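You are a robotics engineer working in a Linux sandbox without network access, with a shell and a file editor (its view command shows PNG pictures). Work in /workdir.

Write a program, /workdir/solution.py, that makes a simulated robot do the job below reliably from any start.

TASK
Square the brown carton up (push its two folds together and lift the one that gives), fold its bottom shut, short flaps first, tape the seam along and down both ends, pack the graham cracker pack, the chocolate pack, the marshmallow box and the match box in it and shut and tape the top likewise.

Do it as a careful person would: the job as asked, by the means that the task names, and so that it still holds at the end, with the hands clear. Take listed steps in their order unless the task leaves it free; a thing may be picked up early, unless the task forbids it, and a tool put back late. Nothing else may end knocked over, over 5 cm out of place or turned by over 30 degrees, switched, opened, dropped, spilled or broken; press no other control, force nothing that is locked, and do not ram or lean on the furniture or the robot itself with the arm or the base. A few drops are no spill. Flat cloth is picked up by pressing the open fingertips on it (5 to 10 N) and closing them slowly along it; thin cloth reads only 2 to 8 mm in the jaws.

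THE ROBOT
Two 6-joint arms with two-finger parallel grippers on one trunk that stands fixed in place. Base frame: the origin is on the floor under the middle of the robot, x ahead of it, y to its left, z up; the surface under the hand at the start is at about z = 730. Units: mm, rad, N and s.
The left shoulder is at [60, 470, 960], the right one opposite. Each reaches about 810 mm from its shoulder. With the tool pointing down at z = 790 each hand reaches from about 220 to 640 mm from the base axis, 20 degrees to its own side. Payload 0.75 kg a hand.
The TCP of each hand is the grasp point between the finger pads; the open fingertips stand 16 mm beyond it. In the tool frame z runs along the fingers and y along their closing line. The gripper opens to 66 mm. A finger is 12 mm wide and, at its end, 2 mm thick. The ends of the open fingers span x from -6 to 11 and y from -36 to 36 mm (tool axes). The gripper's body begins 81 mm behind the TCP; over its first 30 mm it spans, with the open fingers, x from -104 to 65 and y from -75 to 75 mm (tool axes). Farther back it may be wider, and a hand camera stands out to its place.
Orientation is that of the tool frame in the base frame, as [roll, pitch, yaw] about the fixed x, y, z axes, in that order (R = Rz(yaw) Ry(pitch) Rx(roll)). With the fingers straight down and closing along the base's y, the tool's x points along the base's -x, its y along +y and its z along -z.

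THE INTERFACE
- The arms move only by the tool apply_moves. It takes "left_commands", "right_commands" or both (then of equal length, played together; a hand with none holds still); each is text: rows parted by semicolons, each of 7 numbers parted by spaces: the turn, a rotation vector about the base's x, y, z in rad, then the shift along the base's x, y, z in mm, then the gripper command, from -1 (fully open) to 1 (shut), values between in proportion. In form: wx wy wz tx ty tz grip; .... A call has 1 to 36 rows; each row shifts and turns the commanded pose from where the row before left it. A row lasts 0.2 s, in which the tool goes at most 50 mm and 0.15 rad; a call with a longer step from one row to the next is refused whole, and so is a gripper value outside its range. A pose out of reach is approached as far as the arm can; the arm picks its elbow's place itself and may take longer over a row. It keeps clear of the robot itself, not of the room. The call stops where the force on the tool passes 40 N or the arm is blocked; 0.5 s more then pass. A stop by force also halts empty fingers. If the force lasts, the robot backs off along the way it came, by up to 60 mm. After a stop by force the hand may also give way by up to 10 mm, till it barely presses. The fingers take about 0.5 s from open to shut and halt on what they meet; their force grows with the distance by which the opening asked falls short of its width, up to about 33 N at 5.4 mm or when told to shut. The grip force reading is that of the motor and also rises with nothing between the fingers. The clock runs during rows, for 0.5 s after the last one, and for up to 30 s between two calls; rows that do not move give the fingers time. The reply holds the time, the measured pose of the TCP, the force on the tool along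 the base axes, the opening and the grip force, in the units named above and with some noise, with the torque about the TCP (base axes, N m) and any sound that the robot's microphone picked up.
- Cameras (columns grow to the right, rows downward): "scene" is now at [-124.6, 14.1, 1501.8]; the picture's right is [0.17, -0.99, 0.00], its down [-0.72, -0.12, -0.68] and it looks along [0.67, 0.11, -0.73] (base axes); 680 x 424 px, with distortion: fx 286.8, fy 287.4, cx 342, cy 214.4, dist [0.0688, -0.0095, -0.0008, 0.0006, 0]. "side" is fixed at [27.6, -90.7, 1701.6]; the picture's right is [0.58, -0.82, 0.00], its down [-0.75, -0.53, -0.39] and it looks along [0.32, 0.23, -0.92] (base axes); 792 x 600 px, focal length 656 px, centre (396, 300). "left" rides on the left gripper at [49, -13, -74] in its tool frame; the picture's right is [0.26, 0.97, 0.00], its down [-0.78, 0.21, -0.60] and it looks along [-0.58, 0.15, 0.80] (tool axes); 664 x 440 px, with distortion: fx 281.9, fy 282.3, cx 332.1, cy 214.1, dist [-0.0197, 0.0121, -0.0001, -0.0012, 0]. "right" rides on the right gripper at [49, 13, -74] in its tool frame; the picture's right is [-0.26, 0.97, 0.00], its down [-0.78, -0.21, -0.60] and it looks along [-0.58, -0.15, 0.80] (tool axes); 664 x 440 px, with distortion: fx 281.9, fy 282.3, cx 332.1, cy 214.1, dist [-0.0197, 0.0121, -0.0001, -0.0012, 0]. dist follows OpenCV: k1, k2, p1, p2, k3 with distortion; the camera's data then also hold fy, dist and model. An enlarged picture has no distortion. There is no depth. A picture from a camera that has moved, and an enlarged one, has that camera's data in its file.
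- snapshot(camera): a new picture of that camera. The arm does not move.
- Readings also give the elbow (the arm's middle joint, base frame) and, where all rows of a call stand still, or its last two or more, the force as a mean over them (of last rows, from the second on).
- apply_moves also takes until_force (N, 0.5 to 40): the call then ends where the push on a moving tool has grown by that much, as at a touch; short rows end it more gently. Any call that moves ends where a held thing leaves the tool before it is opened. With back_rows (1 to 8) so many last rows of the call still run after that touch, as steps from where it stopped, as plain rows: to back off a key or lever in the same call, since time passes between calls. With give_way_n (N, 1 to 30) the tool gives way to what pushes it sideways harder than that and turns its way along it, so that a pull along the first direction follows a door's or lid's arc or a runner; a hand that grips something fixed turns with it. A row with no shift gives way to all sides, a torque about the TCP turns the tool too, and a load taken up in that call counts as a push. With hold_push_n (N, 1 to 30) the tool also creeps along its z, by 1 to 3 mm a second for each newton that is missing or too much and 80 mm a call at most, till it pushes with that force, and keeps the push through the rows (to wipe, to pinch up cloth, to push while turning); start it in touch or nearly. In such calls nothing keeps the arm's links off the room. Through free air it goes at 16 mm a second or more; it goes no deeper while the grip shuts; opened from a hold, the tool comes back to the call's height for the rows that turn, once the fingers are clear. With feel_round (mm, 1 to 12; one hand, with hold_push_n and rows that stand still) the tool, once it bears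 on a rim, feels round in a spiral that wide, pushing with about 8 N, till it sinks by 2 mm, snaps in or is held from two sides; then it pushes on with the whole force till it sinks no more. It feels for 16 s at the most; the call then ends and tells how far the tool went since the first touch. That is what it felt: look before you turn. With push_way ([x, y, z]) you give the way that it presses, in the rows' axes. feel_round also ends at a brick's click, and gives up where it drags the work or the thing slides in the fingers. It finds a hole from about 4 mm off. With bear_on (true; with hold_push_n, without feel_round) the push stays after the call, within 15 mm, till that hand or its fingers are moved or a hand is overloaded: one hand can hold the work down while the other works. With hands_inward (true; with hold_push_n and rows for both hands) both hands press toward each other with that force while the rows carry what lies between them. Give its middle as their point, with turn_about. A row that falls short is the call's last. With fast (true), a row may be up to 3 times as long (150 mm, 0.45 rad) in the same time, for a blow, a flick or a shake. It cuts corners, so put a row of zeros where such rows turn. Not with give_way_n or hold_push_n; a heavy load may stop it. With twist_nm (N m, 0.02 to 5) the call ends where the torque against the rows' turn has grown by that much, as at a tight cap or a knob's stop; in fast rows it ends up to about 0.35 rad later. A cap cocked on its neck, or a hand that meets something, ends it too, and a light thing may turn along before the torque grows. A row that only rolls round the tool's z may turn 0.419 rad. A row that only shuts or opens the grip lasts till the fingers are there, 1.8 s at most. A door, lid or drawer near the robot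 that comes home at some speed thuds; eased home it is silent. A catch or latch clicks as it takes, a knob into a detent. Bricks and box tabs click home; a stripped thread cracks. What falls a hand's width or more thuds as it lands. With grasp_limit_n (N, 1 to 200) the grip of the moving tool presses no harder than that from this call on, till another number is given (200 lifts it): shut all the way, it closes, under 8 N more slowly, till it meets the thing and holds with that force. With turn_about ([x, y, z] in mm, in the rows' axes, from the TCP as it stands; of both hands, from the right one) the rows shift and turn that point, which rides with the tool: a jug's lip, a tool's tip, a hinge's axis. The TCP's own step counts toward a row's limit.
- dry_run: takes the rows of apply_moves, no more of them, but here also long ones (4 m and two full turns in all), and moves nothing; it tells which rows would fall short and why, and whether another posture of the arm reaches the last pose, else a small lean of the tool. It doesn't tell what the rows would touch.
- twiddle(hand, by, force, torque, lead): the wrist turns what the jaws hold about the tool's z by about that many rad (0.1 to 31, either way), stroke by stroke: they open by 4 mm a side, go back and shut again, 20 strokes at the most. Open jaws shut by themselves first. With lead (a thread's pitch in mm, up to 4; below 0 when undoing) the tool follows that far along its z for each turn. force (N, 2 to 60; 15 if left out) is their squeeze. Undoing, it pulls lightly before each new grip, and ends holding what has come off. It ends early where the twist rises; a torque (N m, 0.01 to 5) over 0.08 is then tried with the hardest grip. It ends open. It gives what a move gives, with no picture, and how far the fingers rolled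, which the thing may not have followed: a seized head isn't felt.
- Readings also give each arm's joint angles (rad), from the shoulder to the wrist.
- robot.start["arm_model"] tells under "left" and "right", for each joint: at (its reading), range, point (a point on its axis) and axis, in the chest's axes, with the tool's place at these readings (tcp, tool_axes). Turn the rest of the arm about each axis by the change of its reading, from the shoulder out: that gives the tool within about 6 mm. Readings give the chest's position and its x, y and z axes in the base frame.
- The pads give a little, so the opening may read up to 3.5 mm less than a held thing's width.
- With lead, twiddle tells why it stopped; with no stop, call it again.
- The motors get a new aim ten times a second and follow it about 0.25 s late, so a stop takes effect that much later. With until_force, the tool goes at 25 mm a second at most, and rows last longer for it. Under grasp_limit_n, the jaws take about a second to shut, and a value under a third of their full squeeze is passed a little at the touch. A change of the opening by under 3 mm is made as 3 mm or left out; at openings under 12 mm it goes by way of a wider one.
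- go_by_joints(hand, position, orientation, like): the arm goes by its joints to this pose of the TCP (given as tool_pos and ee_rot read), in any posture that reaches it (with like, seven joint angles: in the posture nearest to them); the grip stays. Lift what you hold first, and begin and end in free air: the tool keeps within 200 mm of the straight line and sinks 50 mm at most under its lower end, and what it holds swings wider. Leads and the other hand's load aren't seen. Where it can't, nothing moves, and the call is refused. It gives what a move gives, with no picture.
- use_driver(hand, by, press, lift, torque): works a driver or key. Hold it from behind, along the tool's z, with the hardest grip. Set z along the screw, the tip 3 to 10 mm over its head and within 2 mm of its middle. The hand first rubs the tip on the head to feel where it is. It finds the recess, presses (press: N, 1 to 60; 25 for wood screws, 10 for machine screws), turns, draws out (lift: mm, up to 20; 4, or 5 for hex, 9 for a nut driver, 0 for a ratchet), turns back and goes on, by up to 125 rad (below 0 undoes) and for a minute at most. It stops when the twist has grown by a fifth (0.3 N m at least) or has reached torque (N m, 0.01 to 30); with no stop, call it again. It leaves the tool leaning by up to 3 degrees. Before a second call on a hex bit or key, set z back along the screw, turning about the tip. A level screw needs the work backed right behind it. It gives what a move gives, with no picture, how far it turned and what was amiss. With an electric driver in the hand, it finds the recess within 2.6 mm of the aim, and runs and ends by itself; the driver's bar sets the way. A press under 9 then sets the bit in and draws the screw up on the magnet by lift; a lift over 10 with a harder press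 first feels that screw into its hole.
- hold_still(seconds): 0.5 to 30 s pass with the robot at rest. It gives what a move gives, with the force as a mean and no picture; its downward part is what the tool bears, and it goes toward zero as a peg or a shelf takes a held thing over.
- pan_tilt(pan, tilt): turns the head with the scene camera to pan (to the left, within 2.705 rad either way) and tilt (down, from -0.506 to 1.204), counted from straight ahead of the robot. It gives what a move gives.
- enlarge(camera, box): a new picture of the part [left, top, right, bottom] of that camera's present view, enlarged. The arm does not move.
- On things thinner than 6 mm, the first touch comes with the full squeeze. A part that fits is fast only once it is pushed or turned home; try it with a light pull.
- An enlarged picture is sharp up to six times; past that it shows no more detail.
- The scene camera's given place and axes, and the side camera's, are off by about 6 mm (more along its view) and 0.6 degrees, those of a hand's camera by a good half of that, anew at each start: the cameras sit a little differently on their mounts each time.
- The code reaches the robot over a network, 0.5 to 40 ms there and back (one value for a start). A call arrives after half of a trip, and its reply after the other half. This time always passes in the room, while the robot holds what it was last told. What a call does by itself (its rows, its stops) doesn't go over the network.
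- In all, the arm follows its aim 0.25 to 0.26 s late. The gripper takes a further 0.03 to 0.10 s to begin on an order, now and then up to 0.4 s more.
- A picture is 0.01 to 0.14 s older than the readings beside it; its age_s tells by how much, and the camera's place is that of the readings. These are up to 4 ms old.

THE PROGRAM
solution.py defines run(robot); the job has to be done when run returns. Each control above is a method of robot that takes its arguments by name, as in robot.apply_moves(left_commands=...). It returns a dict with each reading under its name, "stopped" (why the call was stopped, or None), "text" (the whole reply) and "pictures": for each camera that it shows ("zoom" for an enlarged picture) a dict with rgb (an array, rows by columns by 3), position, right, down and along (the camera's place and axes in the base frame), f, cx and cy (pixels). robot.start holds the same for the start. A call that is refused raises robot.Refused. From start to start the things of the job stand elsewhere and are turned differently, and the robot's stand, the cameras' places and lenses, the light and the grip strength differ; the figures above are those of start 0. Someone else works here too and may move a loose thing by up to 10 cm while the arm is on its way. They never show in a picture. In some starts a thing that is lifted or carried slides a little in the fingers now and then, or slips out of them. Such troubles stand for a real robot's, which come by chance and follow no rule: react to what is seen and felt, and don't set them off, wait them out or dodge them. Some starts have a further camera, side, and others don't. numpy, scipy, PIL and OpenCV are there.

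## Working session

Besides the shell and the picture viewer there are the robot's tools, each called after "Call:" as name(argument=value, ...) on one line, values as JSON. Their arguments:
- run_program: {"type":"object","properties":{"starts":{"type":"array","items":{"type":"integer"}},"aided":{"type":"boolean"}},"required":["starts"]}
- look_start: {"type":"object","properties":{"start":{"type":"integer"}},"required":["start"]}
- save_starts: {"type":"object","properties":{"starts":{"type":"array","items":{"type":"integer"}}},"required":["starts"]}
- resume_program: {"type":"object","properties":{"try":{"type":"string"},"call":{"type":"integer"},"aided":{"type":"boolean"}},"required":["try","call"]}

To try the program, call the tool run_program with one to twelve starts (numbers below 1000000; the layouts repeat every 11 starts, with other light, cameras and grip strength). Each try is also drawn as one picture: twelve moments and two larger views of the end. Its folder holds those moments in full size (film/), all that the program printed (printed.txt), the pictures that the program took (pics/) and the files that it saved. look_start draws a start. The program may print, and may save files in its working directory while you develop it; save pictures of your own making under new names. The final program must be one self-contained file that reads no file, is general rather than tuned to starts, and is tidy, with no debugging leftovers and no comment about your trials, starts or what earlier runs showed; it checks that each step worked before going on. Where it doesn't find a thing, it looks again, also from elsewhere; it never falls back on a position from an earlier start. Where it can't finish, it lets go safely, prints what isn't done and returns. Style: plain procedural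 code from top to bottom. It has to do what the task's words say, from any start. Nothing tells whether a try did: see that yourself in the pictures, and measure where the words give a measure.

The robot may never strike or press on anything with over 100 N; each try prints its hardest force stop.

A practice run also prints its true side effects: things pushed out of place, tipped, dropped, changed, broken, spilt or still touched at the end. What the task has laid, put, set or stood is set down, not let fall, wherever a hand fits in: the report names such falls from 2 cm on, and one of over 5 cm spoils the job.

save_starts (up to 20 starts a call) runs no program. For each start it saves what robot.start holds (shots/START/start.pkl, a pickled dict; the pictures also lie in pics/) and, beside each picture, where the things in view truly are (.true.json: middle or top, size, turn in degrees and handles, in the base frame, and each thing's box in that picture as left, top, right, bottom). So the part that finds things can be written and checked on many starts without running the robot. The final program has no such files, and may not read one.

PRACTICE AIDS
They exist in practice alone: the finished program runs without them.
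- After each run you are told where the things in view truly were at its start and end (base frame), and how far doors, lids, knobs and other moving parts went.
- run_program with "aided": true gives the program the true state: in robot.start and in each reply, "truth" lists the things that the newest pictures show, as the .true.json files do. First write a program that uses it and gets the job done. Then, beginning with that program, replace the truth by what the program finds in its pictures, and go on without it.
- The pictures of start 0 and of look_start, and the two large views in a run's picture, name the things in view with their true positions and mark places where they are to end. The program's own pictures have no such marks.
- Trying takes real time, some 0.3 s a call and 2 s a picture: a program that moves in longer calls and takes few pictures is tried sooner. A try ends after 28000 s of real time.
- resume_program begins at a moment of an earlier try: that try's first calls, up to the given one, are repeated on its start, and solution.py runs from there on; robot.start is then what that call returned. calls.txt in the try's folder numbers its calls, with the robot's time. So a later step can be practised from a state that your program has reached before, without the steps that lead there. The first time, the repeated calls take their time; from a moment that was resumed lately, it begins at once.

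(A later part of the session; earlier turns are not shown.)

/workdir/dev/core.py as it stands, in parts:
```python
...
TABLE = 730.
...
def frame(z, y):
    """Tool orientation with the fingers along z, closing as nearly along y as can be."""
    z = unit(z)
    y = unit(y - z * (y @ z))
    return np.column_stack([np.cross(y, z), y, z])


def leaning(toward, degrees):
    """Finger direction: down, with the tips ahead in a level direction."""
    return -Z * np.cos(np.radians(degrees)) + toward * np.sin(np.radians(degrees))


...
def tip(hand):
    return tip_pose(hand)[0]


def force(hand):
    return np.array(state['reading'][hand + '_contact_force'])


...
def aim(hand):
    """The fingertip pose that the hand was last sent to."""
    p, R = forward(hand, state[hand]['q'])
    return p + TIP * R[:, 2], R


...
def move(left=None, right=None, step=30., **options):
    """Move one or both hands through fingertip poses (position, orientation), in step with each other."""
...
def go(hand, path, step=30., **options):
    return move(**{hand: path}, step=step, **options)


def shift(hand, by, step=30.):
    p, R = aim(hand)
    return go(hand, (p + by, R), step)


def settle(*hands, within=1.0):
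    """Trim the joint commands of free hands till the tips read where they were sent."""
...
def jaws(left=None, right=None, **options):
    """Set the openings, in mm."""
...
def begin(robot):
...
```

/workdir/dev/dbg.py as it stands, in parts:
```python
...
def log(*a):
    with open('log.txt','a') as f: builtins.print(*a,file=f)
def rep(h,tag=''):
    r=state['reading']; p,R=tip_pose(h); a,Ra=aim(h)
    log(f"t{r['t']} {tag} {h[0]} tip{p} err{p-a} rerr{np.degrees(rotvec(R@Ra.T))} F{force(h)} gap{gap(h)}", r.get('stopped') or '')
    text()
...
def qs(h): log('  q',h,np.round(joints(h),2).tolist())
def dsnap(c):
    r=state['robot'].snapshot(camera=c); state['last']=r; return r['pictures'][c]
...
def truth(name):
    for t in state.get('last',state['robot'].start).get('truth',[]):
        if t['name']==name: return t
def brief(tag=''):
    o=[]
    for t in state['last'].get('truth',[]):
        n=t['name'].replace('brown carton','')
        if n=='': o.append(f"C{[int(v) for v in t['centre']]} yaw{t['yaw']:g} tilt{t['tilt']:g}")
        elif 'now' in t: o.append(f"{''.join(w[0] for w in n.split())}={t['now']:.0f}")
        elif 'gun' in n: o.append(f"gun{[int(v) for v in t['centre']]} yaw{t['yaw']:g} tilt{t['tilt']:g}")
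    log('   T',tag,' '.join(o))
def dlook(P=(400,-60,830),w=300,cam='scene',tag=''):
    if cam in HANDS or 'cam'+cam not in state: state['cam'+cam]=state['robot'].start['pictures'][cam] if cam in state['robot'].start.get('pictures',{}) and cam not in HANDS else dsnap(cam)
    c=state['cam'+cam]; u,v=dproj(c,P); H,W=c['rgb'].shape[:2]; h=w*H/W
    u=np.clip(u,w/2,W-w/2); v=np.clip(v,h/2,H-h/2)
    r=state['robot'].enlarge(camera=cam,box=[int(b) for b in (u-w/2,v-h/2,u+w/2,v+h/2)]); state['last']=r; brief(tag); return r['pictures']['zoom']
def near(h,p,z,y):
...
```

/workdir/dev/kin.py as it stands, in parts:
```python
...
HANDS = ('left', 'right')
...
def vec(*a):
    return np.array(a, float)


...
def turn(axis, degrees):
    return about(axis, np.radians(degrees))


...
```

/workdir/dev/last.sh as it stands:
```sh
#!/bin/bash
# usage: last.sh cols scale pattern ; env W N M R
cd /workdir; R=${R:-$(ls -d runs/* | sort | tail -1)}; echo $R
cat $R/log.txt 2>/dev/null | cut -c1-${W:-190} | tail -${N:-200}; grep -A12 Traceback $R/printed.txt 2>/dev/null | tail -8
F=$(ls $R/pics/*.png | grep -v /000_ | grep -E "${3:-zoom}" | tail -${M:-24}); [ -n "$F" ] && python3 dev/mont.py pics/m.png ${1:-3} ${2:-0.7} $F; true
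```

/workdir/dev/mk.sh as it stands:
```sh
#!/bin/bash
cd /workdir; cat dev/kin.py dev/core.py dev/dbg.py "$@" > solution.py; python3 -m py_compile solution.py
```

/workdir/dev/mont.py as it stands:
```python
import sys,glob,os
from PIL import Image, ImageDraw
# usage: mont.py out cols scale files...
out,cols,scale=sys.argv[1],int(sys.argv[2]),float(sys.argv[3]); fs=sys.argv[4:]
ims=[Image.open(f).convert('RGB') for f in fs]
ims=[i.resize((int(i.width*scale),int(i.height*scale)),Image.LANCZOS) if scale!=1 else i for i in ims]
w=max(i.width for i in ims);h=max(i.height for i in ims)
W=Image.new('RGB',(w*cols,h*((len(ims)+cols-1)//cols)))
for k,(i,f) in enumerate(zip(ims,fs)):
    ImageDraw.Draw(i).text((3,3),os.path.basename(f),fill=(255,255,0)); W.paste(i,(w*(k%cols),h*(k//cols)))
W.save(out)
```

Call:
run_program(starts=[10])

```text
start 10: the program ran to its end; ended at 41 s after 48 calls; force stops 0; side effects: none; picture: runs/013_start10/film.png
truly, at the start (base frame, mm): brown carton middle [460.0, 10.0, 732.0], turned -90.0 degrees; graham cracker pack middle [320.0, 268.0, 750.0], turned 77.0 degrees; brown carton inside top [415.0, 10.0, 813.0], turned -90.0 degrees; chocolate pack middle [426.0, 298.0, 743.0], turned 97.0 degrees; marshmallow box middle [516.0, 245.0, 751.0], turned -89.0 degrees; match box middle [670.0, 260.0, 743.0], turned 36.0 degrees; brown carton front bottom flap middle [369.0, 10.0, 732.0], turned to 0.0 degrees (shut 90.0, open 0.0); brown carton left bottom flap middle [373.0, 45.0, 738.0], turned to 0.0 degrees (shut 90.0, open 0.0); brown carton back bottom flap middle [369.0, -150.0, 741.0], turned to 0.0 degrees (shut 90.0, open 0.0); brown carton left wall middle [460.0, 45.0, 738.0], turned to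 2.0 degrees (shut 90.0, open 0.0); brown carton back wall middle [460.0, -150.0, 741.0], turned to 178.0 degrees (shut 90.0, open 0.0); brown carton right bottom flap middle [373.0, -185.0, 735.0], turned to -0.0 degrees (shut 90.0, open 0.0); brown carton left top flap middle [547.0, 45.0, 738.0], turned to 0.0 degrees (shut 90.0, open 0.0); brown carton front top flap middle [551.0, 10.0, 732.0], turned to 0.0 degrees (shut 90.0, open 0.0); brown carton back top flap middle [551.0, -150.0, 741.0], turned to 0.0 degrees (shut 90.0, open 0.0)
truly, at the end (base frame, mm): brown carton middle [460.0, 10.0, 732.0], turned -90.0 degrees; graham cracker pack middle [320.0, 268.0, 750.0], turned 77.0 degrees; brown carton inside top [415.0, 10.0, 813.0], turned -90.0 degrees; chocolate pack middle [426.0, 298.0, 743.0], turned 97.0 degrees; marshmallow box middle [516.0, 245.0, 751.0], turned -89.0 degrees; match box middle [670.0, 260.0, 743.0], turned 36.0 degrees; brown carton back wall middle [460.0, -150.0, 741.0], turned to 178.0 degrees (shut 90.0, open 0.0); brown carton right bottom flap middle [373.0, -185.0, 735.0], turned to -0.0 degrees (shut 90.0, open 0.0); brown carton right top flap middle [547.0, -185.0, 735.0], turned to -0.0 degrees (shut 90.0, open 0.0); brown carton back bottom flap middle [369.0, -150.0, 741.0], turned to 0.0 degrees (shut 90.0, open 0.0); brown carton back top flap middle [551.0, -150.0, 741.0], turned to 0.0 degrees (shut 90.0, open 0.0); red tape gun middle [474.0, -416.0, 759.0], turned 10.0 degrees; brown carton left bottom flap middle [373.0, 45.0, 738.0], turned to 0.0 degrees (shut 90.0, open 0.0); brown carton left wall middle [460.0, 45.0, 738.0], turned to 2.0 degrees (shut 90.0, open 0.0); brown carton front bottom flap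 middle [369.0, 10.0, 732.0], turned to 0.0 degrees (shut 90.0, open 0.0); brown carton front top flap middle [551.0, 10.0, 732.0], turned to 0.0 degrees (shut 90.0, open 0.0)
truly, parts that move: brown carton front bottom flap turns from 90 (shut) to 0 (open) degrees: 0 at the start, 0 to 0 on the way, 0 at the end; brown carton left bottom flap turns from 90 (shut) to 0 (open) degrees: 0 at the start, 0 to 0 on the way, 0 at the end; brown carton back bottom flap turns from 90 (shut) to 0 (open) degrees: 0 at the start, 0 to 0 on the way, 0 at the end; brown carton left wall turns from 90 (shut) to 0 (open) degrees: 2 at the start, 2 to 2 on the way, 2 at the end; brown carton back wall turns from 90 (shut) to 0 (open) degrees: 178 at the start, 178 to 178 on the way, 178 at the end; brown carton right bottom flap turns from 90 (shut) to 0 (open) degrees: -0 at the start, -0 to -0 on the way, -0 at the end; brown carton left top flap turns from 90 (shut) to 0 (open) degrees: 0 at the start, 0 to 0 on the way, 0 at the end; brown carton front top flap turns from 90 (shut) to 0 (open) degrees: 0 at the start, 0 to 0 on the way, 0 at the end
```

```bash
cd /workdir && dev/last.sh
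```

```text
runs/013_start10
t3.5  l tip[399.7 198.  850.6] err[-0.3 -2.   0.6] rerr[0.1 0.3 0.1] F[-3.4  3.6  0.7] gap65.9 
t3.5  r tip[ 401.7 -199.2  851.4] err[1.7 0.8 1.4] rerr[0.2 0.  0.1] F[ 4.4  3.3 -0.6] gap65.9 
40 [-1.5 -0.8 -1.4] [0.6 0.6 0.1] -> [-0.3 -0.5 -0.3] [0.4 0.6 0.4] 0.7
3 [-0.3 -0.  -0.9] [ 0.5 -0.8 -0. ] -> [-0.3 -0.  -0.9] [ 0.5 -0.8 -0. ] 0.0
1.5 [ 0.4  0.7 -0.5] [ 0.4 -1.  -1.1] -> [ 0.3  0.7 -0.4] [ 0.   0.5 -0.3] 1.4
10 [ 0.1  1.1 -1. ] [-0.6 -0.1  1.2] -> [0.9 0.  0. ] [ 0.3  0.3 -0. ] 2.1
40 [-1.1  0.6 -3.4] [ 0.  -0.2 -0.7] -> [-1.6  1.8 -1.2] [-1.1  1.3  0.9] 3.7
3 [-1.   1.3 -1.3] [-0.8 -1.5 -1.7] -> [ 0.6 -0.7  0.3] [-0.1  0.6  0.3] 2.3
1.5 [ 1.3 -0.2 -0.3] [-0.4  1.1 -0. ] -> [-0.1 -0.1 -0.7] [ 0.5 -0.1 -0.4] 0.7
10 [-0.1  0.2  0.7] [ 0.1 -0.5 -1.8] -> [ 0.6 -0.6  0.3] [-0.1  0.2  0.5] 1.4
40 [-0.   0.  -0.4] [-0.5  2.3 -0.6] -> [ 0.5  0.3 -0.4] [-0.2  0.2  0.1] 0.7
3 [ 0.2 -0.6 -0.3] [0.3 0.2 1.1] -> [ 0.4  0.3 -0.9] [-0.4 -0.1  0.6] 2.1
1.5 [-0.7  0.7 -1.1] [-0.3 -1.   0.5] -> [ 0.8 -0.4  0.7] [-1.5  0.5 -0.1] 3.7
10 [-0.6  0.1  0.1] [ 0.3  0.5 -0.2] -> [-0.6  0.1  0.1] [ 0.3  0.5 -0.2] 0.0
40 [-1.5 -0.  -0.9] [-0.9 -1.1  0.4] -> [ 0.4 -0.3  0.5] [ 0.1  0.7 -0.6] 1.5
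3 [ 1.6 -0.2  1. ] [-0.2  0.2 -1.3] -> [ 0.3 -0.2  0.2] [-0.4  0.2 -0. ] 2.3
```

```bash
cd /workdir && cat > dev/e3.py <<'E'
def table_touch(h):
    zs=[]
    for k in range(14):
        shift(h,-1.5*Z); zs.append(tip(h)[2])
        if tip(h)[2]-aim(h)[0][2]>4: break
    log(h,np.array(zs)); return tip(h)[2]
def run(robot):
    begin(robot)
    t=truth('brown carton'); C=vec(*t['centre'][:2],TABLE); e=turn(Z,t['yaw'])@X; n=np.cross(Z,e)
    RL=frame(leaning(e,17),-n); RR=frame(leaning(-e,30),n); log(RL[:,0]@e,RR[:,0]@-e)
    if RL[:,0]@e<0: RL=frame(leaning(e,17),n)
    if RR[:,0]@e>0: RR=frame(leaning(-e,30),-n)
    L=C-115*e; F=C+275*e
    jaws(0,0)
    move(left=[(L-12*e+100*Z,RL),(L-12*e+12*Z,RL)],right=[(F+14*e+100*Z,RR),(F+14*e+12*Z,RR)]); settle(*HANDS); qs('left'); qs('right')
    zl=table_touch('left'); zr=table_touch('right')
    for hh in (3.6,5.1,2.1,6.6):
        move(left=(L-10*e+(zl-TABLE+0.5)*Z,RL),right=(F+10*e+(zr-TABLE+hh)*Z,RR)); settle(*HANDS,within=0.6); rep('left'); rep('right')
        d0=(tip('right')-tip('left'))@e
        for k in range(14):
            dz=zr+hh-tip('right')[2]
            move(left=(aim('left')[0]+2*e,RL),right=(aim('right')[0]-2*e+0.7*dz*Z,RR))
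            log(k,round((tip('right')-tip('left'))@e,1),round((aim('right')[0]-aim('left')[0])@e,1),'z',round(tip('left')[2]-zl,1),round(tip('right')[2]-zr,1),force('left'),force('right'))
            if (tip('right')-tip('left')-aim('right')[0]+aim('left')[0])@e>20: break
        dlook(F,120)
        d=(tip('right')-tip('left'))@e
        for k in range(3):
            move(left=(aim('left')[0]+0.5*e,RL),right=(aim('right')[0]+5*Z-0.5*e,RR)); log('lift',round((tip('right')-tip('left'))@e,1),round(tip('right')[2]-zr,1),force('right'))
        dlook(F,120)
        if truth('brown carton left wall')['now']>3.5: break
    H=tip('left')+235*e; H[2]=TABLE+3.5
    for th in (12,20,30,45,60):
        a=np.radians(th); P=H+160*np.cos(a)*e+160*np.sin(a)*Z
        move(left=(L*[1,1,0]+(zl+0.5)*Z-e*3,RL),right=(P+3*e-2.5*Z,RR),step=6); rep('right'); rep('left'); dlook(C+80*e+60*Z,220)
E
dev/mk.sh dev/e3.py
```

```text
(no output)
```

Call:
run_program(starts=[10], aided=true)

```text
start 10: the program ran to its end; ended at 97 s after 131 calls; force stops 0; side effects: none; picture: runs/014_start10/film.png
truly, at the start (base frame, mm): brown carton middle [460.0, 10.0, 732.0], turned -90.0 degrees; graham cracker pack middle [320.0, 268.0, 750.0], turned 77.0 degrees; brown carton inside top [415.0, 10.0, 813.0], turned -90.0 degrees; chocolate pack middle [426.0, 298.0, 743.0], turned 97.0 degrees; marshmallow box middle [516.0, 245.0, 751.0], turned -89.0 degrees; match box middle [670.0, 260.0, 743.0], turned 36.0 degrees; brown carton front bottom flap middle [369.0, 10.0, 732.0], turned to 0.0 degrees (shut 90.0, open 0.0); brown carton left bottom flap middle [373.0, 45.0, 738.0], turned to 0.0 degrees (shut 90.0, open 0.0); brown carton back bottom flap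 middle [369.0, -150.0, 741.0], turned to 0.0 degrees (shut 90.0, open 0.0); brown carton left wall middle [460.0, 45.0, 738.0], turned to 2.0 degrees (shut 90.0, open 0.0); brown carton back wall middle [460.0, -150.0, 741.0], turned to 178.0 degrees (shut 90.0, open 0.0); brown carton right bottom flap middle [373.0, -185.0, 735.0], turned to -0.0 degrees (shut 90.0, open 0.0); brown carton left top flap middle [547.0, 45.0, 738.0], turned to 0.0 degrees (shut 90.0, open 0.0); brown carton front top flap middle [551.0, 10.0, 732.0], turned to 0.0 degrees (shut 90.0, open 0.0); brown carton back top flap middle [551.0, -150.0, 741.0], turned to 0.0 degrees (shut 90.0, open 0.0)
truly, at the end (base frame, mm): brown carton middle [466.0, -19.0, 732.0], turned -89.0 degrees; graham cracker pack middle [320.0, 268.0, 750.0], turned 77.0 degrees; brown carton inside top [421.0, -20.0, 813.0], turned -89.0 degrees; chocolate pack middle [426.0, 298.0, 743.0], turned 97.0 degrees; marshmallow box middle [516.0, 245.0, 751.0], turned -89.0 degrees; match box middle [670.0, 260.0, 743.0], turned 36.0 degrees; brown carton left wall middle [465.0, 16.0, 738.0], turned to 2.0 degrees (shut 90.0, open 0.0); brown carton left bottom flap middle [378.0, 14.0, 738.0], turned to 0.0 degrees (shut 90.0, open 0.0); brown carton back wall middle [469.0, -179.0, 741.0], turned to 178.0 degrees (shut 90.0, open 0.0); brown carton left top flap middle [553.0, 17.0, 738.0], turned to 0.0 degrees (shut 90.0, open 0.0); brown carton right bottom flap middle [382.0, -216.0, 735.0], turned to 0.0 degrees (shut 90.0, open 0.0); brown carton back bottom flap middle [378.0, -181.0, 741.0], turned to 0.0 degrees (shut 90.0, open 0.0); brown carton front bottom flap middle [375.0, -21.0, 732.0],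 turned to 0.0 degrees (shut 90.0, open 0.0); brown carton back top flap middle [560.0, -177.0, 741.0], turned to 0.0 degrees (shut 90.0, open 0.0); brown carton front top flap middle [557.0, -18.0, 732.0], turned to 0.0 degrees (shut 90.0, open 0.0); red tape gun middle [474.0, -416.0, 759.0], turned 10.0 degrees
truly, parts that move: brown carton front bottom flap turns from 90 (shut) to 0 (open) degrees: 0 at the start, 0 to 0 on the way, 0 at the end; brown carton left bottom flap turns from 90 (shut) to 0 (open) degrees: 0 at the start, 0 to 0 on the way, 0 at the end; brown carton back bottom flap turns from 90 (shut) to 0 (open) degrees: 0 at the start, 0 to 0 on the way, 0 at the end; brown carton left wall turns from 90 (shut) to 0 (open) degrees: 2 at the start, 2 to 2 on the way, 2 at the end; brown carton back wall turns from 90 (shut) to 0 (open) degrees: 178 at the start, 178 to 178 on the way, 178 at the end; brown carton right bottom flap turns from 90 (shut) to 0 (open) degrees: -0 at the start, -0 to -0 on the way, 0 at the end; brown carton left top flap turns from 90 (shut) to 0 (open) degrees: 0 at the start, 0 to 0 on the way, 0 at the end; brown carton front top flap turns from 90 (shut) to 0 (open) degrees: 0 at the start, 0 to 0 on the way, 0 at the end
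```

```bash
cd /workdir && dev/last.sh 3 0.6
```

```text
runs/014_start10
0.9563047559630355 0.8660254037844387
  q left [-0.59, 0.76, 1.49, -0.36, 0.77, -1.91]
  q right [0.2, 0.63, 1.84, 0.83, 0.74, 1.12]
left [740.1 737.8 736.1 736.1 736.1 735.9 736. ]
right [743.1 741.4 740.6 739.1 739. ]
t24.7  l tip[460.3 134.6 736.1] err[ 0.3 -0.4 -0.4] rerr[ 0.3  0.1 -0.2] F[-4.4  3.7  1.3] gap0.0 
t24.7  r tip[ 459.2 -275.7  741.8] err[-0.8 -0.7 -0.8] rerr[ 0.2  0.1 -0. ] F[0.2 0.8 2.2] gap0.0 
0 406.6 406.0 z 0.1 3.1 [-4.7  4.1  3. ] [-4.5 -1.4  0.3]
1 403.6 402.0 z -0.0 4.7 [-2.9  5.1  2.8] [-4.2 -1.7  1.3]
2 400.6 398.0 z 0.1 3.9 [-4.8  4.6  2.4] [-3.  -0.6  2.7]
3 398.1 394.0 z 0.1 2.9 [-5.3  7.3  4.6] [-4.1 -3.4  2.7]
4 398.1 390.0 z -0.3 2.5 [-4.8  8.2  4.9] [-3.3 -5.4  2.8]
5 397.5 386.0 z -0.1 2.4 [-7.5  9.9  6.3] [-1.5 -4.8  1.6]
6 386.4 382.0 z 0.1 5.6 [-6.1  7.2  4.7] [ 1.6 -0.2 -2.5]
7 381.5 378.0 z 0.0 4.0 [-2.8  7.   3. ] [-4.8 -2.1  2.6]
8 380.7 374.0 z 0.0 3.9 [-6.2  7.8  4.2] [-4.3 -3.8  3.5]
9 378.0 370.0 z 0.2 4.1 [-4.8  8.6  5.8] [-5.6 -5.1  5.6]
10 374.6 366.0 z 0.0 4.1 [-5.3  9.8  4.3] [-4.5 -4.2  5.6]
11 373.1 362.0 z -0.1 4.1 [-6.1 10.6  5.4] [-3.8 -4.4  5.6]
12 367.9 358.0 z 0.0 4.5 [-5.4  8.5  5. ] [-5.1 -4.4  5.2]
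13 365.1 354.0 z 0.1 4.4 [-5.8 11.3  7.8] [-4.8 -5.2  6.3]
   T  C[463, -8, 735] yaw-90 tilt2 bw=178 lw=2 rbf=-0 lbf=0 bbf=0 ltf=0 btf=0 fbf=-0 gun[474, -416, 759] yaw10 tilt0 ftf=-0
lift 359.0 8.5 [ 3.4  1.5 -2.7]
lift 356.8 12.5 [ 3.1  0.7 -3.1]
lift 355.1 16.6 [ 4.9  2.1 -2.8]
   T  C[461, -15, 734] yaw-90 tilt1 bw=178 lw=2 rbf=-0 bbf=0 lbf=0 btf=0 ltf=0 fbf=-0 ftf=-0 gun[474, -416, 759] yaw10 tilt0
t41.6  l tip[462.2 134.9 737.8] err[ 2.2 -0.1  1.3] rerr[-0.1 -0.4 -0.1] F[-0.3 -0.7 -2.4] gap0.0 
t41.6  r tip[ 460.5 -273.5  744.3] err[0.5 1.5 0.2] rerr[ 0.3 -0.1 -0.3] F[ 5.   0.6 -3.1] gap0.0 
0 405.8 406.0 z 0.1 7.0 [-4.6  3.1  1.9] [-3.9 -1.9  0.7]
1 403.3 402.0 z 0.2 3.0 [-4.7  4.5  3.6] [-5.2 -2.   2.9]
2 399.2 398.0 z 0.1 4.9 [-4.5  6.   3.7] [-1.1 -0.2 -2.4]
3 395.1 394.0 z 0.2 6.2 [-5.8  4.6  2.6] [ 0.2 -0.4 -0.8]
4 390.4 390.0 z 0.5 4.9 [-4.8  4.4  2. ] [-2.5 -0.9  1.5]
5 387.2 386.0 z 0.2 3.6 [-5.8  5.2  2.7] [-3.7 -2.5  3.1]
6 382.6 382.0 z 0.1 4.1 [-4.9  4.1  1.4] [-1.2 -0.8 -2.2]
7 378.6 378.0 z 0.3 6.9 [-4.7  4.   1.6] [-1.3 -0.3 -2.1]
8 373.6 374.0 z 0.2 3.9 [-5.   3.3  1. ] [-5.1 -2.8  2.6]
9 370.3 370.0 z 0.2 3.9 [-5.   3.2  2.4] [-2.1 -2.2 -0.9]
10 365.6 366.0 z 0.3 6.9 [-4.5  3.6  1.7] [-1.  -0.6 -2.6]
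11 361.4 362.0 z 0.3 4.5 [-4.9  4.2  1.9] [-4.1 -1.6  2.2]
12 358.1 358.0 z 0.4 4.0 [-4.5  4.4  2.2] [-3.6 -1.2  1.7]
13 357.6 354.0 z 0.3 3.9 [-5.6  7.   2.5] [-2.1 -2.2  1.2]
   T  C[461, -15, 736] yaw-90 tilt2 bw=178 lw=2 rbf=0 bbf=0 lbf=0 btf=0 ltf=0 fbf=-0 gun[474, -416, 759] yaw10 tilt0 ftf=-0
lift 354.4 12.2 [ 3.8  0.9 -2.5]
lift 352.2 17.5 [ 4.6  1.7 -3.9]
lift 350.6 21.8 [ 4.1  0.6 -3.9]
   T  C[461, -18, 736] yaw-90 tilt2 bw=178 lw=2 rbf=0 bbf=0 lbf=0 btf=0 ltf=0 fbf=-0 ftf=-0 gun[474, -416, 759] yaw10 tilt0
t59.0  l tip[458.8 134.1 736.1] err[-1.2 -0.9 -0.4] rerr[-0.1 -0.1 -0.4] F[ 7.2 -2.5 -3.1] gap0.0 
t59.0  r tip[ 459.3 -275.8  742.2] err[-0.7 -0.8  1.1] rerr[0.  0.2 0.1] F[-5.2  0.2 12.2] gap0.0 
0 407.5 406.0 z -0.0 3.1 [-5.7  5.5  3.4] [-6.  -2.9 15.8]
1 406.2 402.0 z -0.1 2.9 [-6.3  5.   4.2] [-6.7 -4.6 15. ]
2 404.4 398.0 z -0.2 2.8 [-6.1  4.3  3.4] [-7.9 -7.3 16.6]
3 400.9 394.0 z -0.1 2.8 [-4.7  5.4  2.6] [-8.  -8.2 16.8]
4 397.6 390.0 z 0.1 2.9 [-5.4  4.6  2.9] [-7.4 -7.9 16.7]
5 394.3 386.0 z -0.1 2.8 [-5.2  4.8  2.9] [-7.9 -7.9 17.6]
6 391.1 382.0 z -0.2 2.9 [-4.5  5.1  2.4] [-6.3 -8.6 17.7]
7 385.3 378.0 z 0.1 2.9 [-4.3  4.4  2.2] [-6.3 -9.  17.3]
8 382.2 374.0 z 0.1 2.8 [-5.6  6.2  4. ] [-6.3 -7.8 18. ]
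9 378.2 370.0 z 0.1 2.9 [-6.4  5.5  4.3] [-6.7 -8.3 19.2]
10 375.7 366.0 z -0.0 2.8 [-5.8  7.4  4.1] [-6.1 -9.5 19.4]
11 375.6 362.0 z -0.0 2.7 [-8.  10.6  5.8] [ -8.1 -12.1  21.2]
12 375.8 358.0 z -0.1 2.6 [-8.6 12.6  7.6] [-11.2 -15.1  23.8]
13 375.5 354.0 z -0.2 3.0 [-8.7 13.3  7.9] [-10.5 -17.2  25.8]
   T  C[468, -9, 736] yaw-90 tilt2 lw=2 bw=178 rbf=0 lbf=0 bbf=0 ltf=0 btf=0 gun[474, -416, 759] yaw10 tilt0 fbf=-0 ftf=-0
lift 366.7 3.6 [ 2.4 -1.2 -2.1]
lift 359.7 3.7 [ 5.8  1.6 -1.8]
lift 359.7 3.9 [ 4.6  0.9 -3.2]
   T  C[469, -13, 736] yaw-91 tilt2 bw=178 rbf=0 lw=2 bbf=0 lbf=0 btf=0 ltf=0 fbf=-0 gun[474, -416, 759] yaw10 tilt0 ftf=-0
t76.2  l tip[458.7 134.4 736.4] err[-1.3 -0.6 -0.1] rerr[-0.   0.6  0.2] F[ 3.8 -3.  -3.1] gap0.0 
t76.2  r tip[ 460.  -275.4  744.3] err[ 0.  -0.4 -1.3] rerr[-0.1 -0.2  0.2] F[-4.1 -0.8  2.1] gap0.0 
0 406.5 406.0 z 0.3 4.8 [-4.6  3.9  1.5] [-0.7 -0.6 -2.2]
1 403.7 402.0 z 0.1 8.5 [-5.   4.3  3.7] [-1.3 -0.1 -3.3]
2 399.4 398.0 z -0.0 6.8 [-5.3  3.5  1. ] [-4.4 -2.2  1.4]
3 395.6 394.0 z -0.0 5.9 [-5.   4.4  3.2] [-4.8 -2.3  2.7]
4 391.0 390.0 z 0.3 6.3 [-4.8  3.7  1.3] [-1.3 -0.7  1. ]
5 387.0 386.0 z -0.0 6.0 [-5.2  5.5  2.5] [-2.3 -1.9  1.4]
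6 383.9 382.0 z 0.2 5.9 [-4.8  4.4  3.3] [-4.2 -2.2  2. ]
7 379.9 378.0 z 0.1 6.5 [-4.6  5.3  2.9] [-5.5 -1.2  2. ]
8 376.8 374.0 z 0.2 6.5 [-3.8  5.2  1.6] [-3.9 -2.   2.3]
9 372.7 370.0 z 0.1 7.0 [-4.5  5.4  4.6] [-4.7 -1.5  3.2]
10 368.3 366.0 z 0.1 6.9 [-5.1  5.4  4. ] [-5.  -2.   2.4]
11 363.9 362.0 z -0.0 7.3 [-4.7  7.   4.4] [-3.6 -2.3  2.1]
12 358.5 358.0 z 0.3 6.2 [-5.   3.6  2.7] [-4.2 -1.1  2.8]
13 353.2 354.0 z 0.3 6.4 [-5.4  3.7  3. ] [-4.5 -3.   3.1]
   T  C[466, -17, 733] yaw-89 tilt1 bw=178 rbf=0 lw=2 bbf=0 lbf=0 btf=0 ltf=0 fbf=0 gun[474, -416, 759] yaw10 tilt0 ftf=-0
lift 351.8 12.7 [ 1.   0.3 -2.3]
lift 350.6 18.3 [ 2.9  0.4 -3.4]
lift 350.0 23.3 [ 2.8  1.  -3.9]
   T  C[466, -19, 732] yaw-89 tilt0 bw=178 rbf=0 lw=2 bbf=0 lbf=0 btf=0 ltf=0 fbf=0 gun[474, -416, 759] yaw10 tilt0 ftf=-0
t90.6  r tip[ 460.5 -288.9  764.1] err[ 0.6  0.  -0.1] rerr[-0.  -0.2  0.3] F[ 4.9  1.  -3.3] gap0.0 
t90.6  l tip[458.8 125.9 736.5] err[-1.2 -2.1  0. ] rerr[-0.4  0.3  0.1] F[ 5.1 -4.3 -1.8] gap0.0 
   T  C[466, -19, 732] yaw-89 tilt0 lw=2 rbf=0 gun[474, -416, 759] yaw10 tilt0 bw=178 lbf=0 bbf=0 ltf=0 btf=0 fbf=0 ftf=0
t92.0  r tip[ 461.2 -281.9  787.1] err[1.3 0.8 1.4] rerr[-0.2 -0.2  0.3] F[-0.1  0.6 -3.6] gap0.0 
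t92.0  l tip[459.5 127.3 736.5] err[-0.5 -0.7  0. ] rerr[-0.4  0.3  0.3] F[ 5.5 -3.7 -2.8] gap0.0 
   T  C[466, -19, 732] yaw-89 tilt0 lw=2 rbf=0 bw=178 gun[474, -416, 759] yaw10 tilt0 lbf=0 bbf=0 ltf=0 btf=0 fbf=0 ftf=0
t93.5  r tip[ 460.  -270.1  811.9] err[0.1 0.9 0.9] rerr[-0.1 -0.1  0.1] F[-1.2 -0.4 -3.3] gap0.0 
t93.5  l tip[459.5 127.5 736.7] err[-0.5 -0.5  0.2] rerr[-0.4  0.3  0.3] F[ 3.6 -3.6 -2. ] gap0.0 
   T  C[466, -19, 732] yaw-89 tilt0 lw=2 bw=178 rbf=0 lbf=0 ltf=0 bbf=0 gun[474, -416, 759] yaw10 tilt0 btf=0 fbf=0 ftf=0
t95.5  r tip[ 459.2 -244.9  843.5] err[-0.7  0.7 -0.6] rerr[-0.3  0.   0.1] F[-1.6 -0.3 -3.3] gap0.0 
t95.5  l tip[459.5 127.7 736.9] err[-0.5 -0.3  0.4] rerr[-0.4  0.3  0.3] F[ 3.1 -3.1 -3. ] gap0.0 
   T  C[466, -19, 732] yaw-89 tilt0 lw=2 bw=178 lbf=0 rbf=0 ltf=0 bbf=0 btf=0 fbf=0 ftf=0 gun[474, -416, 759] yaw10 tilt0
t97.5  r tip[ 459.4 -212.4  869.5] err[-0.5  0.  -0.1] rerr[-0.3  0.2  0.1] F[-1.2 -0.3 -3.8] gap0.0 
t97.5  l tip[460.  127.7 737.5] err[-0.  -0.3  1. ] rerr[-0.4  0.2  0.3] F[ 1.6 -1.7 -1.7] gap0.0 
   T  C[466, -19, 732] yaw-89 tilt0 lw=2 lbf=0 bw=178 ltf=0 rbf=0 bbf=0 fbf=0 btf=0 ftf=0 gun[474, -416, 759] yaw10 tilt0
```

View /workdir/pics/m.png

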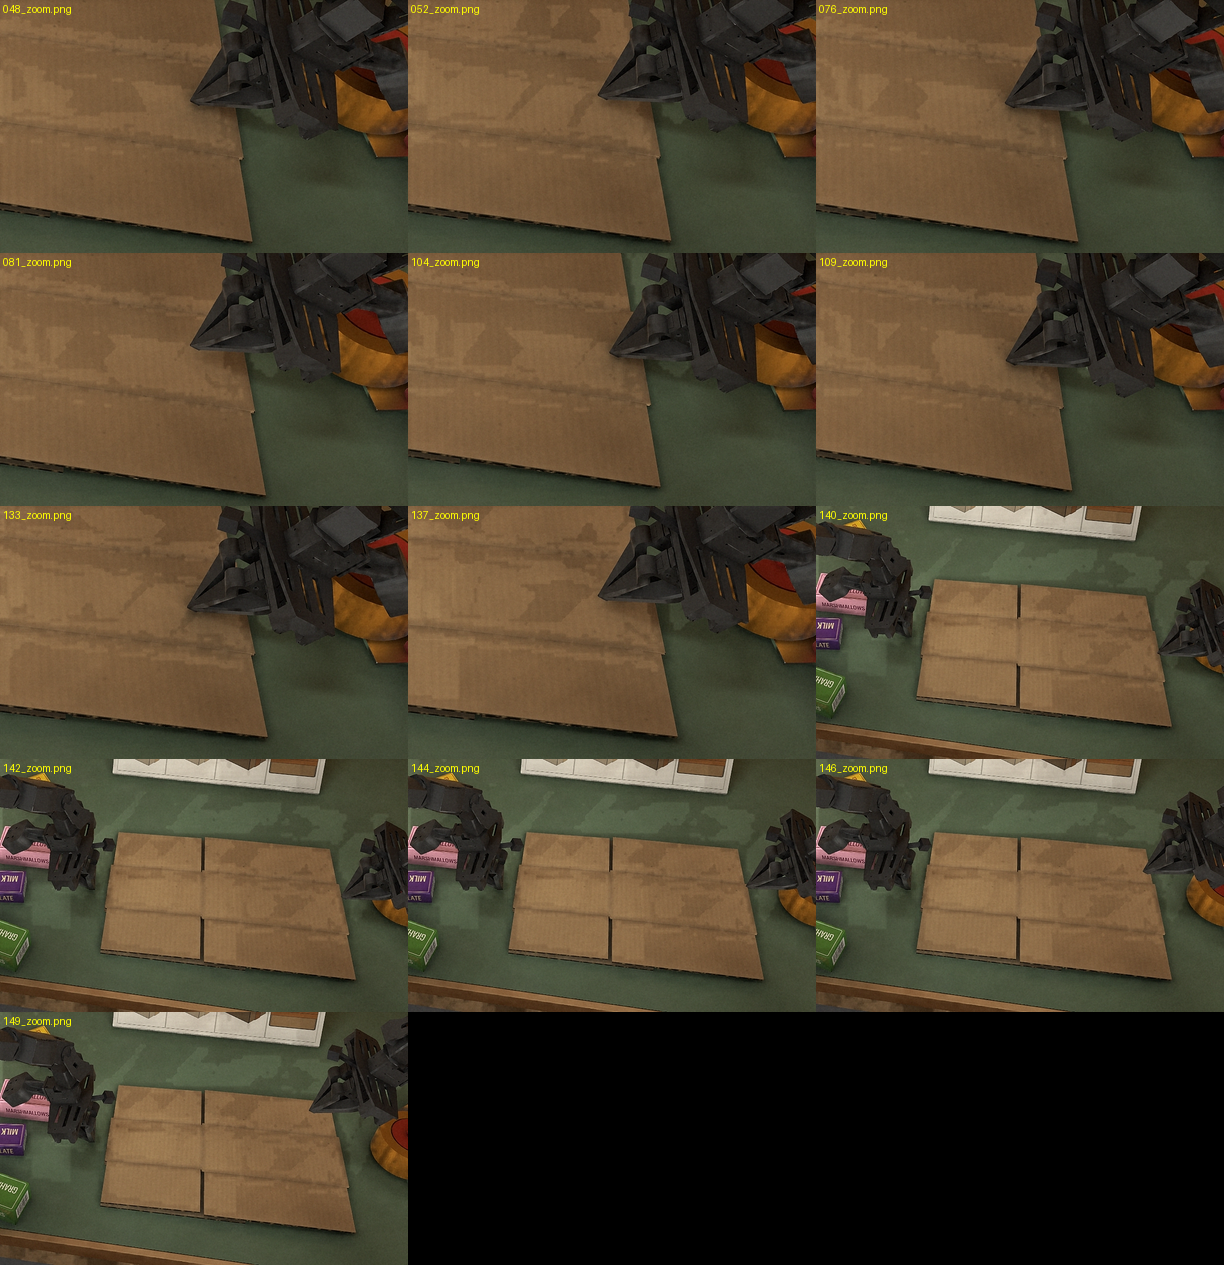

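```bash
cd /workdir && cat > dev/e3.py <<'E'
def table_touch(h):
    zs=[]
    for k in range(14):
        shift(h,-1.5*Z); zs.append(tip(h)[2])
        if tip(h)[2]-aim(h)[0][2]>4: break
    log(h,np.array(zs)); return tip(h)[2]
def edge_frame(d,lean):
    R=frame(leaning(d,lean),np.cross(Z,d))
    return R if R[:,0]@d>0 else R@np.diag([-1,-1,1])
def ang():
    dsnap('scene'); t=truth('brown carton left wall'); return t['now'] if t else None
def run(robot):
    begin(robot)
    t=truth('brown carton'); C=vec(*t['centre'][:2],TABLE); e=turn(Z,t['yaw'])@X; n=np.cross(Z,e)
    RL=edge_frame(e,17); RR=edge_frame(-e,17)
    L=C-115*e; F=C+275*e
    jaws(0,0)
    move(left=[(L-12*e+100*Z,RL),(L-12*e+12*Z,RL)],right=[(F+16*e+100*Z,RR),(F+16*e+12*Z,RR)]); settle(*HANDS)
    zl=table_touch('left'); zr=table_touch('right'); go('left',(L-12*e+(zl-TABLE-2)*Z,RL))
    for hh in (5.9,4.4,7.4,2.9,1.4):
        go('right',(F+12*e+(zr-TABLE+hh)*Z,RR)); settle('right',within=0.6)
        for k in range(14):
            shift('right',-2.5*e)
            if (tip('right')-aim('right')[0])@e>3.5: break
        log('h',hh,'contact d',round((tip('right')-tip('left'))@e,1),'z',round(tip('right')[2]-zr,1),force('right'),force('left'))
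        F=F+e*((tip('right')-F)@e-5)
        for k in range(7):
            shift('right',-3*e+2.5*Z); log('  d',round((tip('right')-tip('left'))@e,1),'over',round((tip('right')-aim('right')[0])@e,1),'z',round(tip('right')[2]-zr,1),round(aim('right')[0][2]-zr,1),force('right'),force('left'),ang() if k%2==0 else '')
        go('right',(F+0*e+(zr-TABLE+hh)*Z,RR),step=5); go('right',(F+20*e+(zr-TABLE+hh)*Z,RR),step=5); log('released',ang()); brief()
        go('left',(L-12*e+(zl-TABLE+3)*Z,RL)); go('left',(L-12*e+(zl-TABLE-2)*Z,RL))
        F=vec(*truth('brown carton')['centre'][:2],TABLE)+275*e
E
dev/mk.sh dev/e3.py
```

```text
(no output)
```

Call:
run_program(starts=[10], aided=true)

```text
start 10: the program ran to its end; ended at 97 s after 140 calls; force stops 0; side effects: campfire box left is still touched; picture: runs/015_start10/film.png
truly, at the start (base frame, mm): brown carton middle [460.0, 10.0, 732.0], turned -90.0 degrees; graham cracker pack middle [320.0, 268.0, 750.0], turned 77.0 degrees; brown carton inside top [415.0, 10.0, 813.0], turned -90.0 degrees; chocolate pack middle [426.0, 298.0, 743.0], turned 97.0 degrees; marshmallow box middle [516.0, 245.0, 751.0], turned -89.0 degrees; match box middle [670.0, 260.0, 743.0], turned 36.0 degrees; brown carton front bottom flap middle [369.0, 10.0, 732.0], turned to 0.0 degrees (shut 90.0, open 0.0); brown carton left bottom flap middle [373.0, 45.0, 738.0], turned to 0.0 degrees (shut 90.0, open 0.0); brown carton back bottom flap middle [369.0, -150.0, 741.0], turned to 0.0 degrees (shut 90.0, open 0.0); brown carton left wall middle [460.0, 45.0, 738.0], turned to 2.0 degrees (shut 90.0, open 0.0); brown carton back wall middle [460.0, -150.0, 741.0], turned to 178.0 degrees (shut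 90.0, open 0.0); brown carton right bottom flap middle [373.0, -185.0, 735.0], turned to -0.0 degrees (shut 90.0, open 0.0); brown carton left top flap middle [547.0, 45.0, 738.0], turned to 0.0 degrees (shut 90.0, open 0.0); brown carton front top flap middle [551.0, 10.0, 732.0], turned to 0.0 degrees (shut 90.0, open 0.0); brown carton back top flap middle [551.0, -150.0, 741.0], turned to 0.0 degrees (shut 90.0, open 0.0)
truly, at the end (base frame, mm): brown carton middle [467.0, 15.0, 732.0], turned -89.0 degrees; graham cracker pack middle [320.0, 268.0, 750.0], turned 77.0 degrees; brown carton inside top [422.0, 14.0, 813.0], turned -89.0 degrees; chocolate pack middle [426.0, 298.0, 743.0], turned 97.0 degrees; marshmallow box middle [516.0, 245.0, 751.0], turned -89.0 degrees; match box middle [670.0, 260.0, 743.0], turned 36.0 degrees; brown carton left wall middle [466.0, 50.0, 738.0], turned to 2.0 degrees (shut 90.0, open 0.0); brown carton right wall middle [470.0, -181.0, 735.0], turned to 2.0 degrees (shut 90.0, open 0.0); brown carton left bottom flap middle [379.0, 48.0, 738.0], turned to 0.0 degrees (shut 90.0, open 0.0); red tape gun middle [474.0, -416.0, 759.0], turned 10.0 degrees; brown carton left top flap middle [554.0, 51.0, 738.0], turned to 0.0 degrees (shut 90.0, open 0.0); brown carton right bottom flap middle [382.0, -182.0, 735.0], turned to -0.0 degrees (shut 90.0, open 0.0); brown carton back wall middle [469.0, -145.0, 741.0], turned to 178.0 degrees (shut 90.0, open 0.0); brown carton right top flap middle [557.0, -179.0, 735.0], turned to -0.0 degrees (shut 90.0, open 0.0); brown carton front bottom flap middle [375.0, 13.0, 732.0], turned to 0.0 degrees (shut 90.0, open 0.0); brown carton front top flap middle [558.0, 16.0, 732.0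], turned to 0.0 degrees (shut 90.0, open 0.0)
truly, parts that move: brown carton front bottom flap turns from 90 (shut) to 0 (open) degrees: 0 at the start, 0 to 0 on the way, 0 at the end; brown carton left bottom flap turns from 90 (shut) to 0 (open) degrees: 0 at the start, 0 to 0 on the way, 0 at the end; brown carton back bottom flap turns from 90 (shut) to 0 (open) degrees: 0 at the start, 0 to 0 on the way, 0 at the end; brown carton left wall turns from 90 (shut) to 0 (open) degrees: 2 at the start, 2 to 6.4 on the way, 2 at the end; brown carton back wall turns from 90 (shut) to 0 (open) degrees: 178 at the start, 173.6 to 178 on the way, 178 at the end; brown carton right bottom flap turns from 90 (shut) to 0 (open) degrees: -0 at the start, -0 to -0 on the way, -0 at the end; brown carton left top flap turns from 90 (shut) to 0 (open) degrees: 0 at the start, 0 to 0 on the way, 0 at the end; brown carton front top flap turns from 90 (shut) to 0 (open) degrees: 0 at the start, 0 to 0 on the way, 0 at the end
```

```bash
cd /workdir && W=120 dev/last.sh 3 0.6
```

```text
runs/015_start10
left [741.7 739.8 737.3 736.1 735.8 735.8 736. ]
right [741.9 741.2 739.3 738.1 737.3 735.8 734.4 732.2 732.  732. ]
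h 5.9 contact d 409.1 z 4.0 [-4.2 -4.5  2.2] [ 3.1  0.  -2.9]
  d 408.9 over 4.6 z 7.4 8.4 [ 0.  -4.9 -3. ] [ 2.8  1.6 -3.6] 2.0
  d 408.8 over 6.2 z 9.1 10.9 [-1.7 -5.3 -3.6] [ 2.2  2.5 -3.2] 
  d 408.1 over 7.7 z 11.5 13.4 [-0.5 -6.4 -2.1] [ 3.6  2.8 -3.5] 2.0
  d 408.6 over 9.7 z 13.1 15.9 [-0.5 -6.7 -3.8] [ 3.2  3.  -2.5] 
  d 408.4 over 11.2 z 15.4 18.4 [-0.6 -8.6 -3.5] [ 2.4  5.5 -3.9] 2.0
  d 408.5 over 13.0 z 16.6 20.9 [-0.6 -9.4 -4. ] [ 3.1  7.1 -3. ] 
  d 408.4 over 14.6 z 19.1 23.4 [ -0.8 -11.9  -4.3] [ 4.2  8.2 -2.6] 2.0
released 2.0
   T  C[462, 12, 733] yaw-89 tilt0 lw=2 gun[474, -416, 759] yaw10 tilt0 lbf=0 ltf=0 rbf=-0 bw=178 fbf=-0 ftf=-0 bbf=0 bt
h 4.4 contact d 409.3 z 2.8 [-3.9 -4.4  1.8] [-2.9  4.2  3.8]
  d 408.9 over 5.7 z 6.6 6.9 [-1.1 -5.  -4.1] [-2.1  5.6  5.7] 2.0
  d 408.9 over 7.4 z 8.3 9.4 [-1.9 -5.1 -2.5] [-1.9  5.4  5.7] 
  d 408.6 over 8.8 z 9.7 11.9 [-1.8 -7.  -3.7] [-1.   5.9  6.4] 2.0
  d 408.8 over 10.7 z 12.8 14.4 [-0.8 -8.8 -3.4] [-0.3  7.9  7.2] 
  d 408.4 over 12.0 z 14.3 16.9 [-0.8 -9.8 -3.9] [0.  8.1 8. ] 4.3
  d 408.0 over 13.7 z 16.3 19.4 [ -0.5 -11.   -3.7] [1.1 8.5 9.2] 
  d 407.8 over 15.4 z 18.0 21.9 [ -1.3 -11.2  -2.4] [-0.1  9.4  9.7] 6.4
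released 2.0
   T  C[460, 11, 734] yaw-90 tilt1 lw=2 gun[474, -416, 759] yaw10 tilt0 lbf=0 ltf=0 rbf=-0 bw=178 fbf=0 ftf=0 bbf=0 btf=
h 7.4 contact d 407.4 z 6.1 [-4.7 -4.6  1.6] [-5.5  3.7  7.9]
  d 407.4 over 6.5 z 7.7 9.9 [-1.5 -6.4 -4.8] [-5.1  5.1  9.9] 2.0
  d 407.3 over 9.2 z 10.6 12.4 [-1.4 -6.8 -3.4] [-5.6  4.7  9.7] 
  d 407.4 over 11.3 z 12.8 14.9 [-1.2 -8.6 -3.6] [-3.5  6.1 10.7] 2.0
  d 407.4 over 12.9 z 14.9 17.4 [ -1.6 -11.5  -3.8] [-5.6  7.1 11.9] 
  d 407.2 over 14.7 z 16.3 19.9 [ -1.  -11.7  -3. ] [-5.4  7.8 12. ] 2.0
  d 407.1 over 16.8 z 18.4 22.4 [ -1.3 -13.7  -3.5] [-4.3  9.2 12.1] 
  d 407.1 over 18.7 z 20.1 24.9 [ -1.5 -14.4  -3.3] [-4.5 10.  13.1] 2.0
released 2.0
   T  C[466, 15, 732] yaw-90 tilt0 lw=2 gun[474, -416, 759] yaw10 tilt0 lbf=0 ltf=0 rbf=-0 bw=178 fbf=0 ftf=0 bbf=0 btf=
h 2.9 contact d 406.4 z 1.6 [-5.  -6.9  0.8] [-5.7  6.9 10.4]
  d 406.4 over 7.9 z 3.2 5.4 [-0.7 -7.7 -3.8] [-5.5  6.4 10.7] 2.0
  d 406.4 over 10.5 z 5.8 7.9 [-0.9 -9.4 -3.3] [-5.   7.1 11.7] 
  d 406.5 over 13.0 z 7.6 10.4 [ -1.7 -11.7  -3.9] [-5.4  7.3 11.2] 2.0
  d 406.4 over 15.2 z 10.3 12.9 [ -0.4 -13.1  -4. ] [-5.6  8.7 12.9] 
  d 406.4 over 17.4 z 12.2 15.4 [ -0.7 -12.9  -3.5] [-5.7  9.8 14.1] 2.0
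  d 406.3 over 19.6 z 14.2 17.9 [ -0.6 -14.5  -3.6] [-4.9 10.  14.6] 
  d 406.2 over 21.3 z 16.0 20.4 [ -0.9 -16.6  -3.7] [-4.5 10.6 15.6] 2.0
released 2.0
   T  C[467, 15, 732] yaw-90 tilt0 lw=2 lbf=0 gun[474, -416, 759] yaw10 tilt0 ltf=0 rbf=-0 bw=178 fbf=0 ftf=0 bbf=0 btf=
h 1.4 contact d 405.1 z 0.1 [-7.2 -7.6  5.7] [-4.4  5.4  9.7]
  d 405.2 over 7.1 z 1.2 3.9 [-0.9 -6.5 -3.7] [-5.2  6.  10.2] 2.0
  d 405.2 over 10.0 z 3.0 6.4 [-1.1 -8.6 -3.1] [-3.5  6.9 11.1] 
  d 405.3 over 12.8 z 5.7 8.9 [ -1.7 -11.1  -4.2] [-4.6  6.9 12.2] 2.0
  d 404.8 over 14.7 z 7.6 11.4 [ -1.3 -12.5  -4.2] [-4.8  8.1 11.8] 
  d 405.0 over 17.2 z 9.2 13.9 [ -0.9 -13.7  -3.4] [-5.3  8.4 14.2] 2.0
  d 405.0 over 19.4 z 11.6 16.4 [ -1.1 -14.1  -3. ] [-5.1  8.6 14.8] 
  d 404.9 over 21.0 z 14.0 18.9 [  0.2 -16.5  -3.3] [-4.8 10.9 14.7] 2.0
released 2.0
   T  C[468, 16, 732] yaw-90 tilt0 lw=2 lbf=0 gun[474, -416, 759] yaw10 tilt0 ltf=0 rbf=-0 bw=178 fbf=0 ftf=0 bbf=0 btf=
```

```bash
cd /workdir && cat > dev/e4.py <<'E'
def table_touch(h):
    zs=[]
    for k in range(14):
        shift(h,-1.5*Z); zs.append(tip(h)[2])
        if tip(h)[2]-aim(h)[0][2]>4: break
    log(h,np.array(zs)); return tip(h)[2]
def ang():
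    dsnap('scene'); t=truth('brown carton left wall'); return t['now'] if t else None
def run(robot):
    begin(robot)
    t=truth('brown carton'); C=vec(*t['centre'][:2],TABLE); e=turn(Z,t['yaw'])@X; n=np.cross(Z,e)
    L=C-115*e; F=C+275*e
    RL=near('left',L+30*Z,leaning(e,25),e); RR=near('right',F+30*Z,leaning(-e,25),e)
    oL=33*RL[:,1]*np.sign(RL[:,1]@e); oR=-33*RR[:,1]*np.sign(RR[:,1]@e)
    move(left=[(L+oL-12*e+100*Z,RL),(L+oL-12*e+12*Z,RL)],right=[(F+oR+16*e+100*Z,RR),(F+oR+16*e+12*Z,RR)]); settle(*HANDS)
    zl=table_touch('left')-oL[2]; zr=table_touch('right')-oR[2]; log(zl,zr)
    dlook(L,100); dlook(F,100)
    for hl in (-2,1.5,3,4.5):
      for hr in (5,6.5,8,9.5,11):
        t=truth('brown carton'); C=vec(*t['centre'][:2],TABLE); e=turn(Z,t['yaw'])@X; L=C-115*e; F=C+275*e
        move(left=[(L+oL-12*e+(zl-TABLE+9)*Z,RL),(L+oL-9*e+(zl-TABLE+hl)*Z,RL)],right=[(F+oR+15*e+(zr-TABLE+hr+5)*Z,RR),(F+oR+10*e+(zr-TABLE+hr)*Z,RR)],step=5)
        settle(*(HANDS if hl>0 else ['right']),within=0.6)
        for k in range(14):
            shift('right',-2.5*e)
            if (tip('right')-aim('right')[0])@e>3.5: break
        D=lambda: round((tip('right')-oR-tip('left')+oL)@e,1)
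        hs=lambda: (round((tip('left')-oL)[2]-zl,1),round((tip('right')-oR)[2]-zr,1))
        s=f'hl{hl} hr{hr} d{D()} z{hs()}'.replace('np.float64','')
        p0=aim('right')[0]
        for v in (-11*e+16*Z,-14*e+4*Z):
            shift('right',v,step=3); a=ang(); s+=f" | d{D()} z{hs()} F{force('right')@e:.0f} ang{a}".replace('np.float64','')
            if a>3: break
        log(s)
        go('right',[(p0+3*e+Z,RR),(p0+20*e+Z,RR)],step=5); ang()
E
dev/mk.sh dev/e4.py
```

```text
(no output)
```

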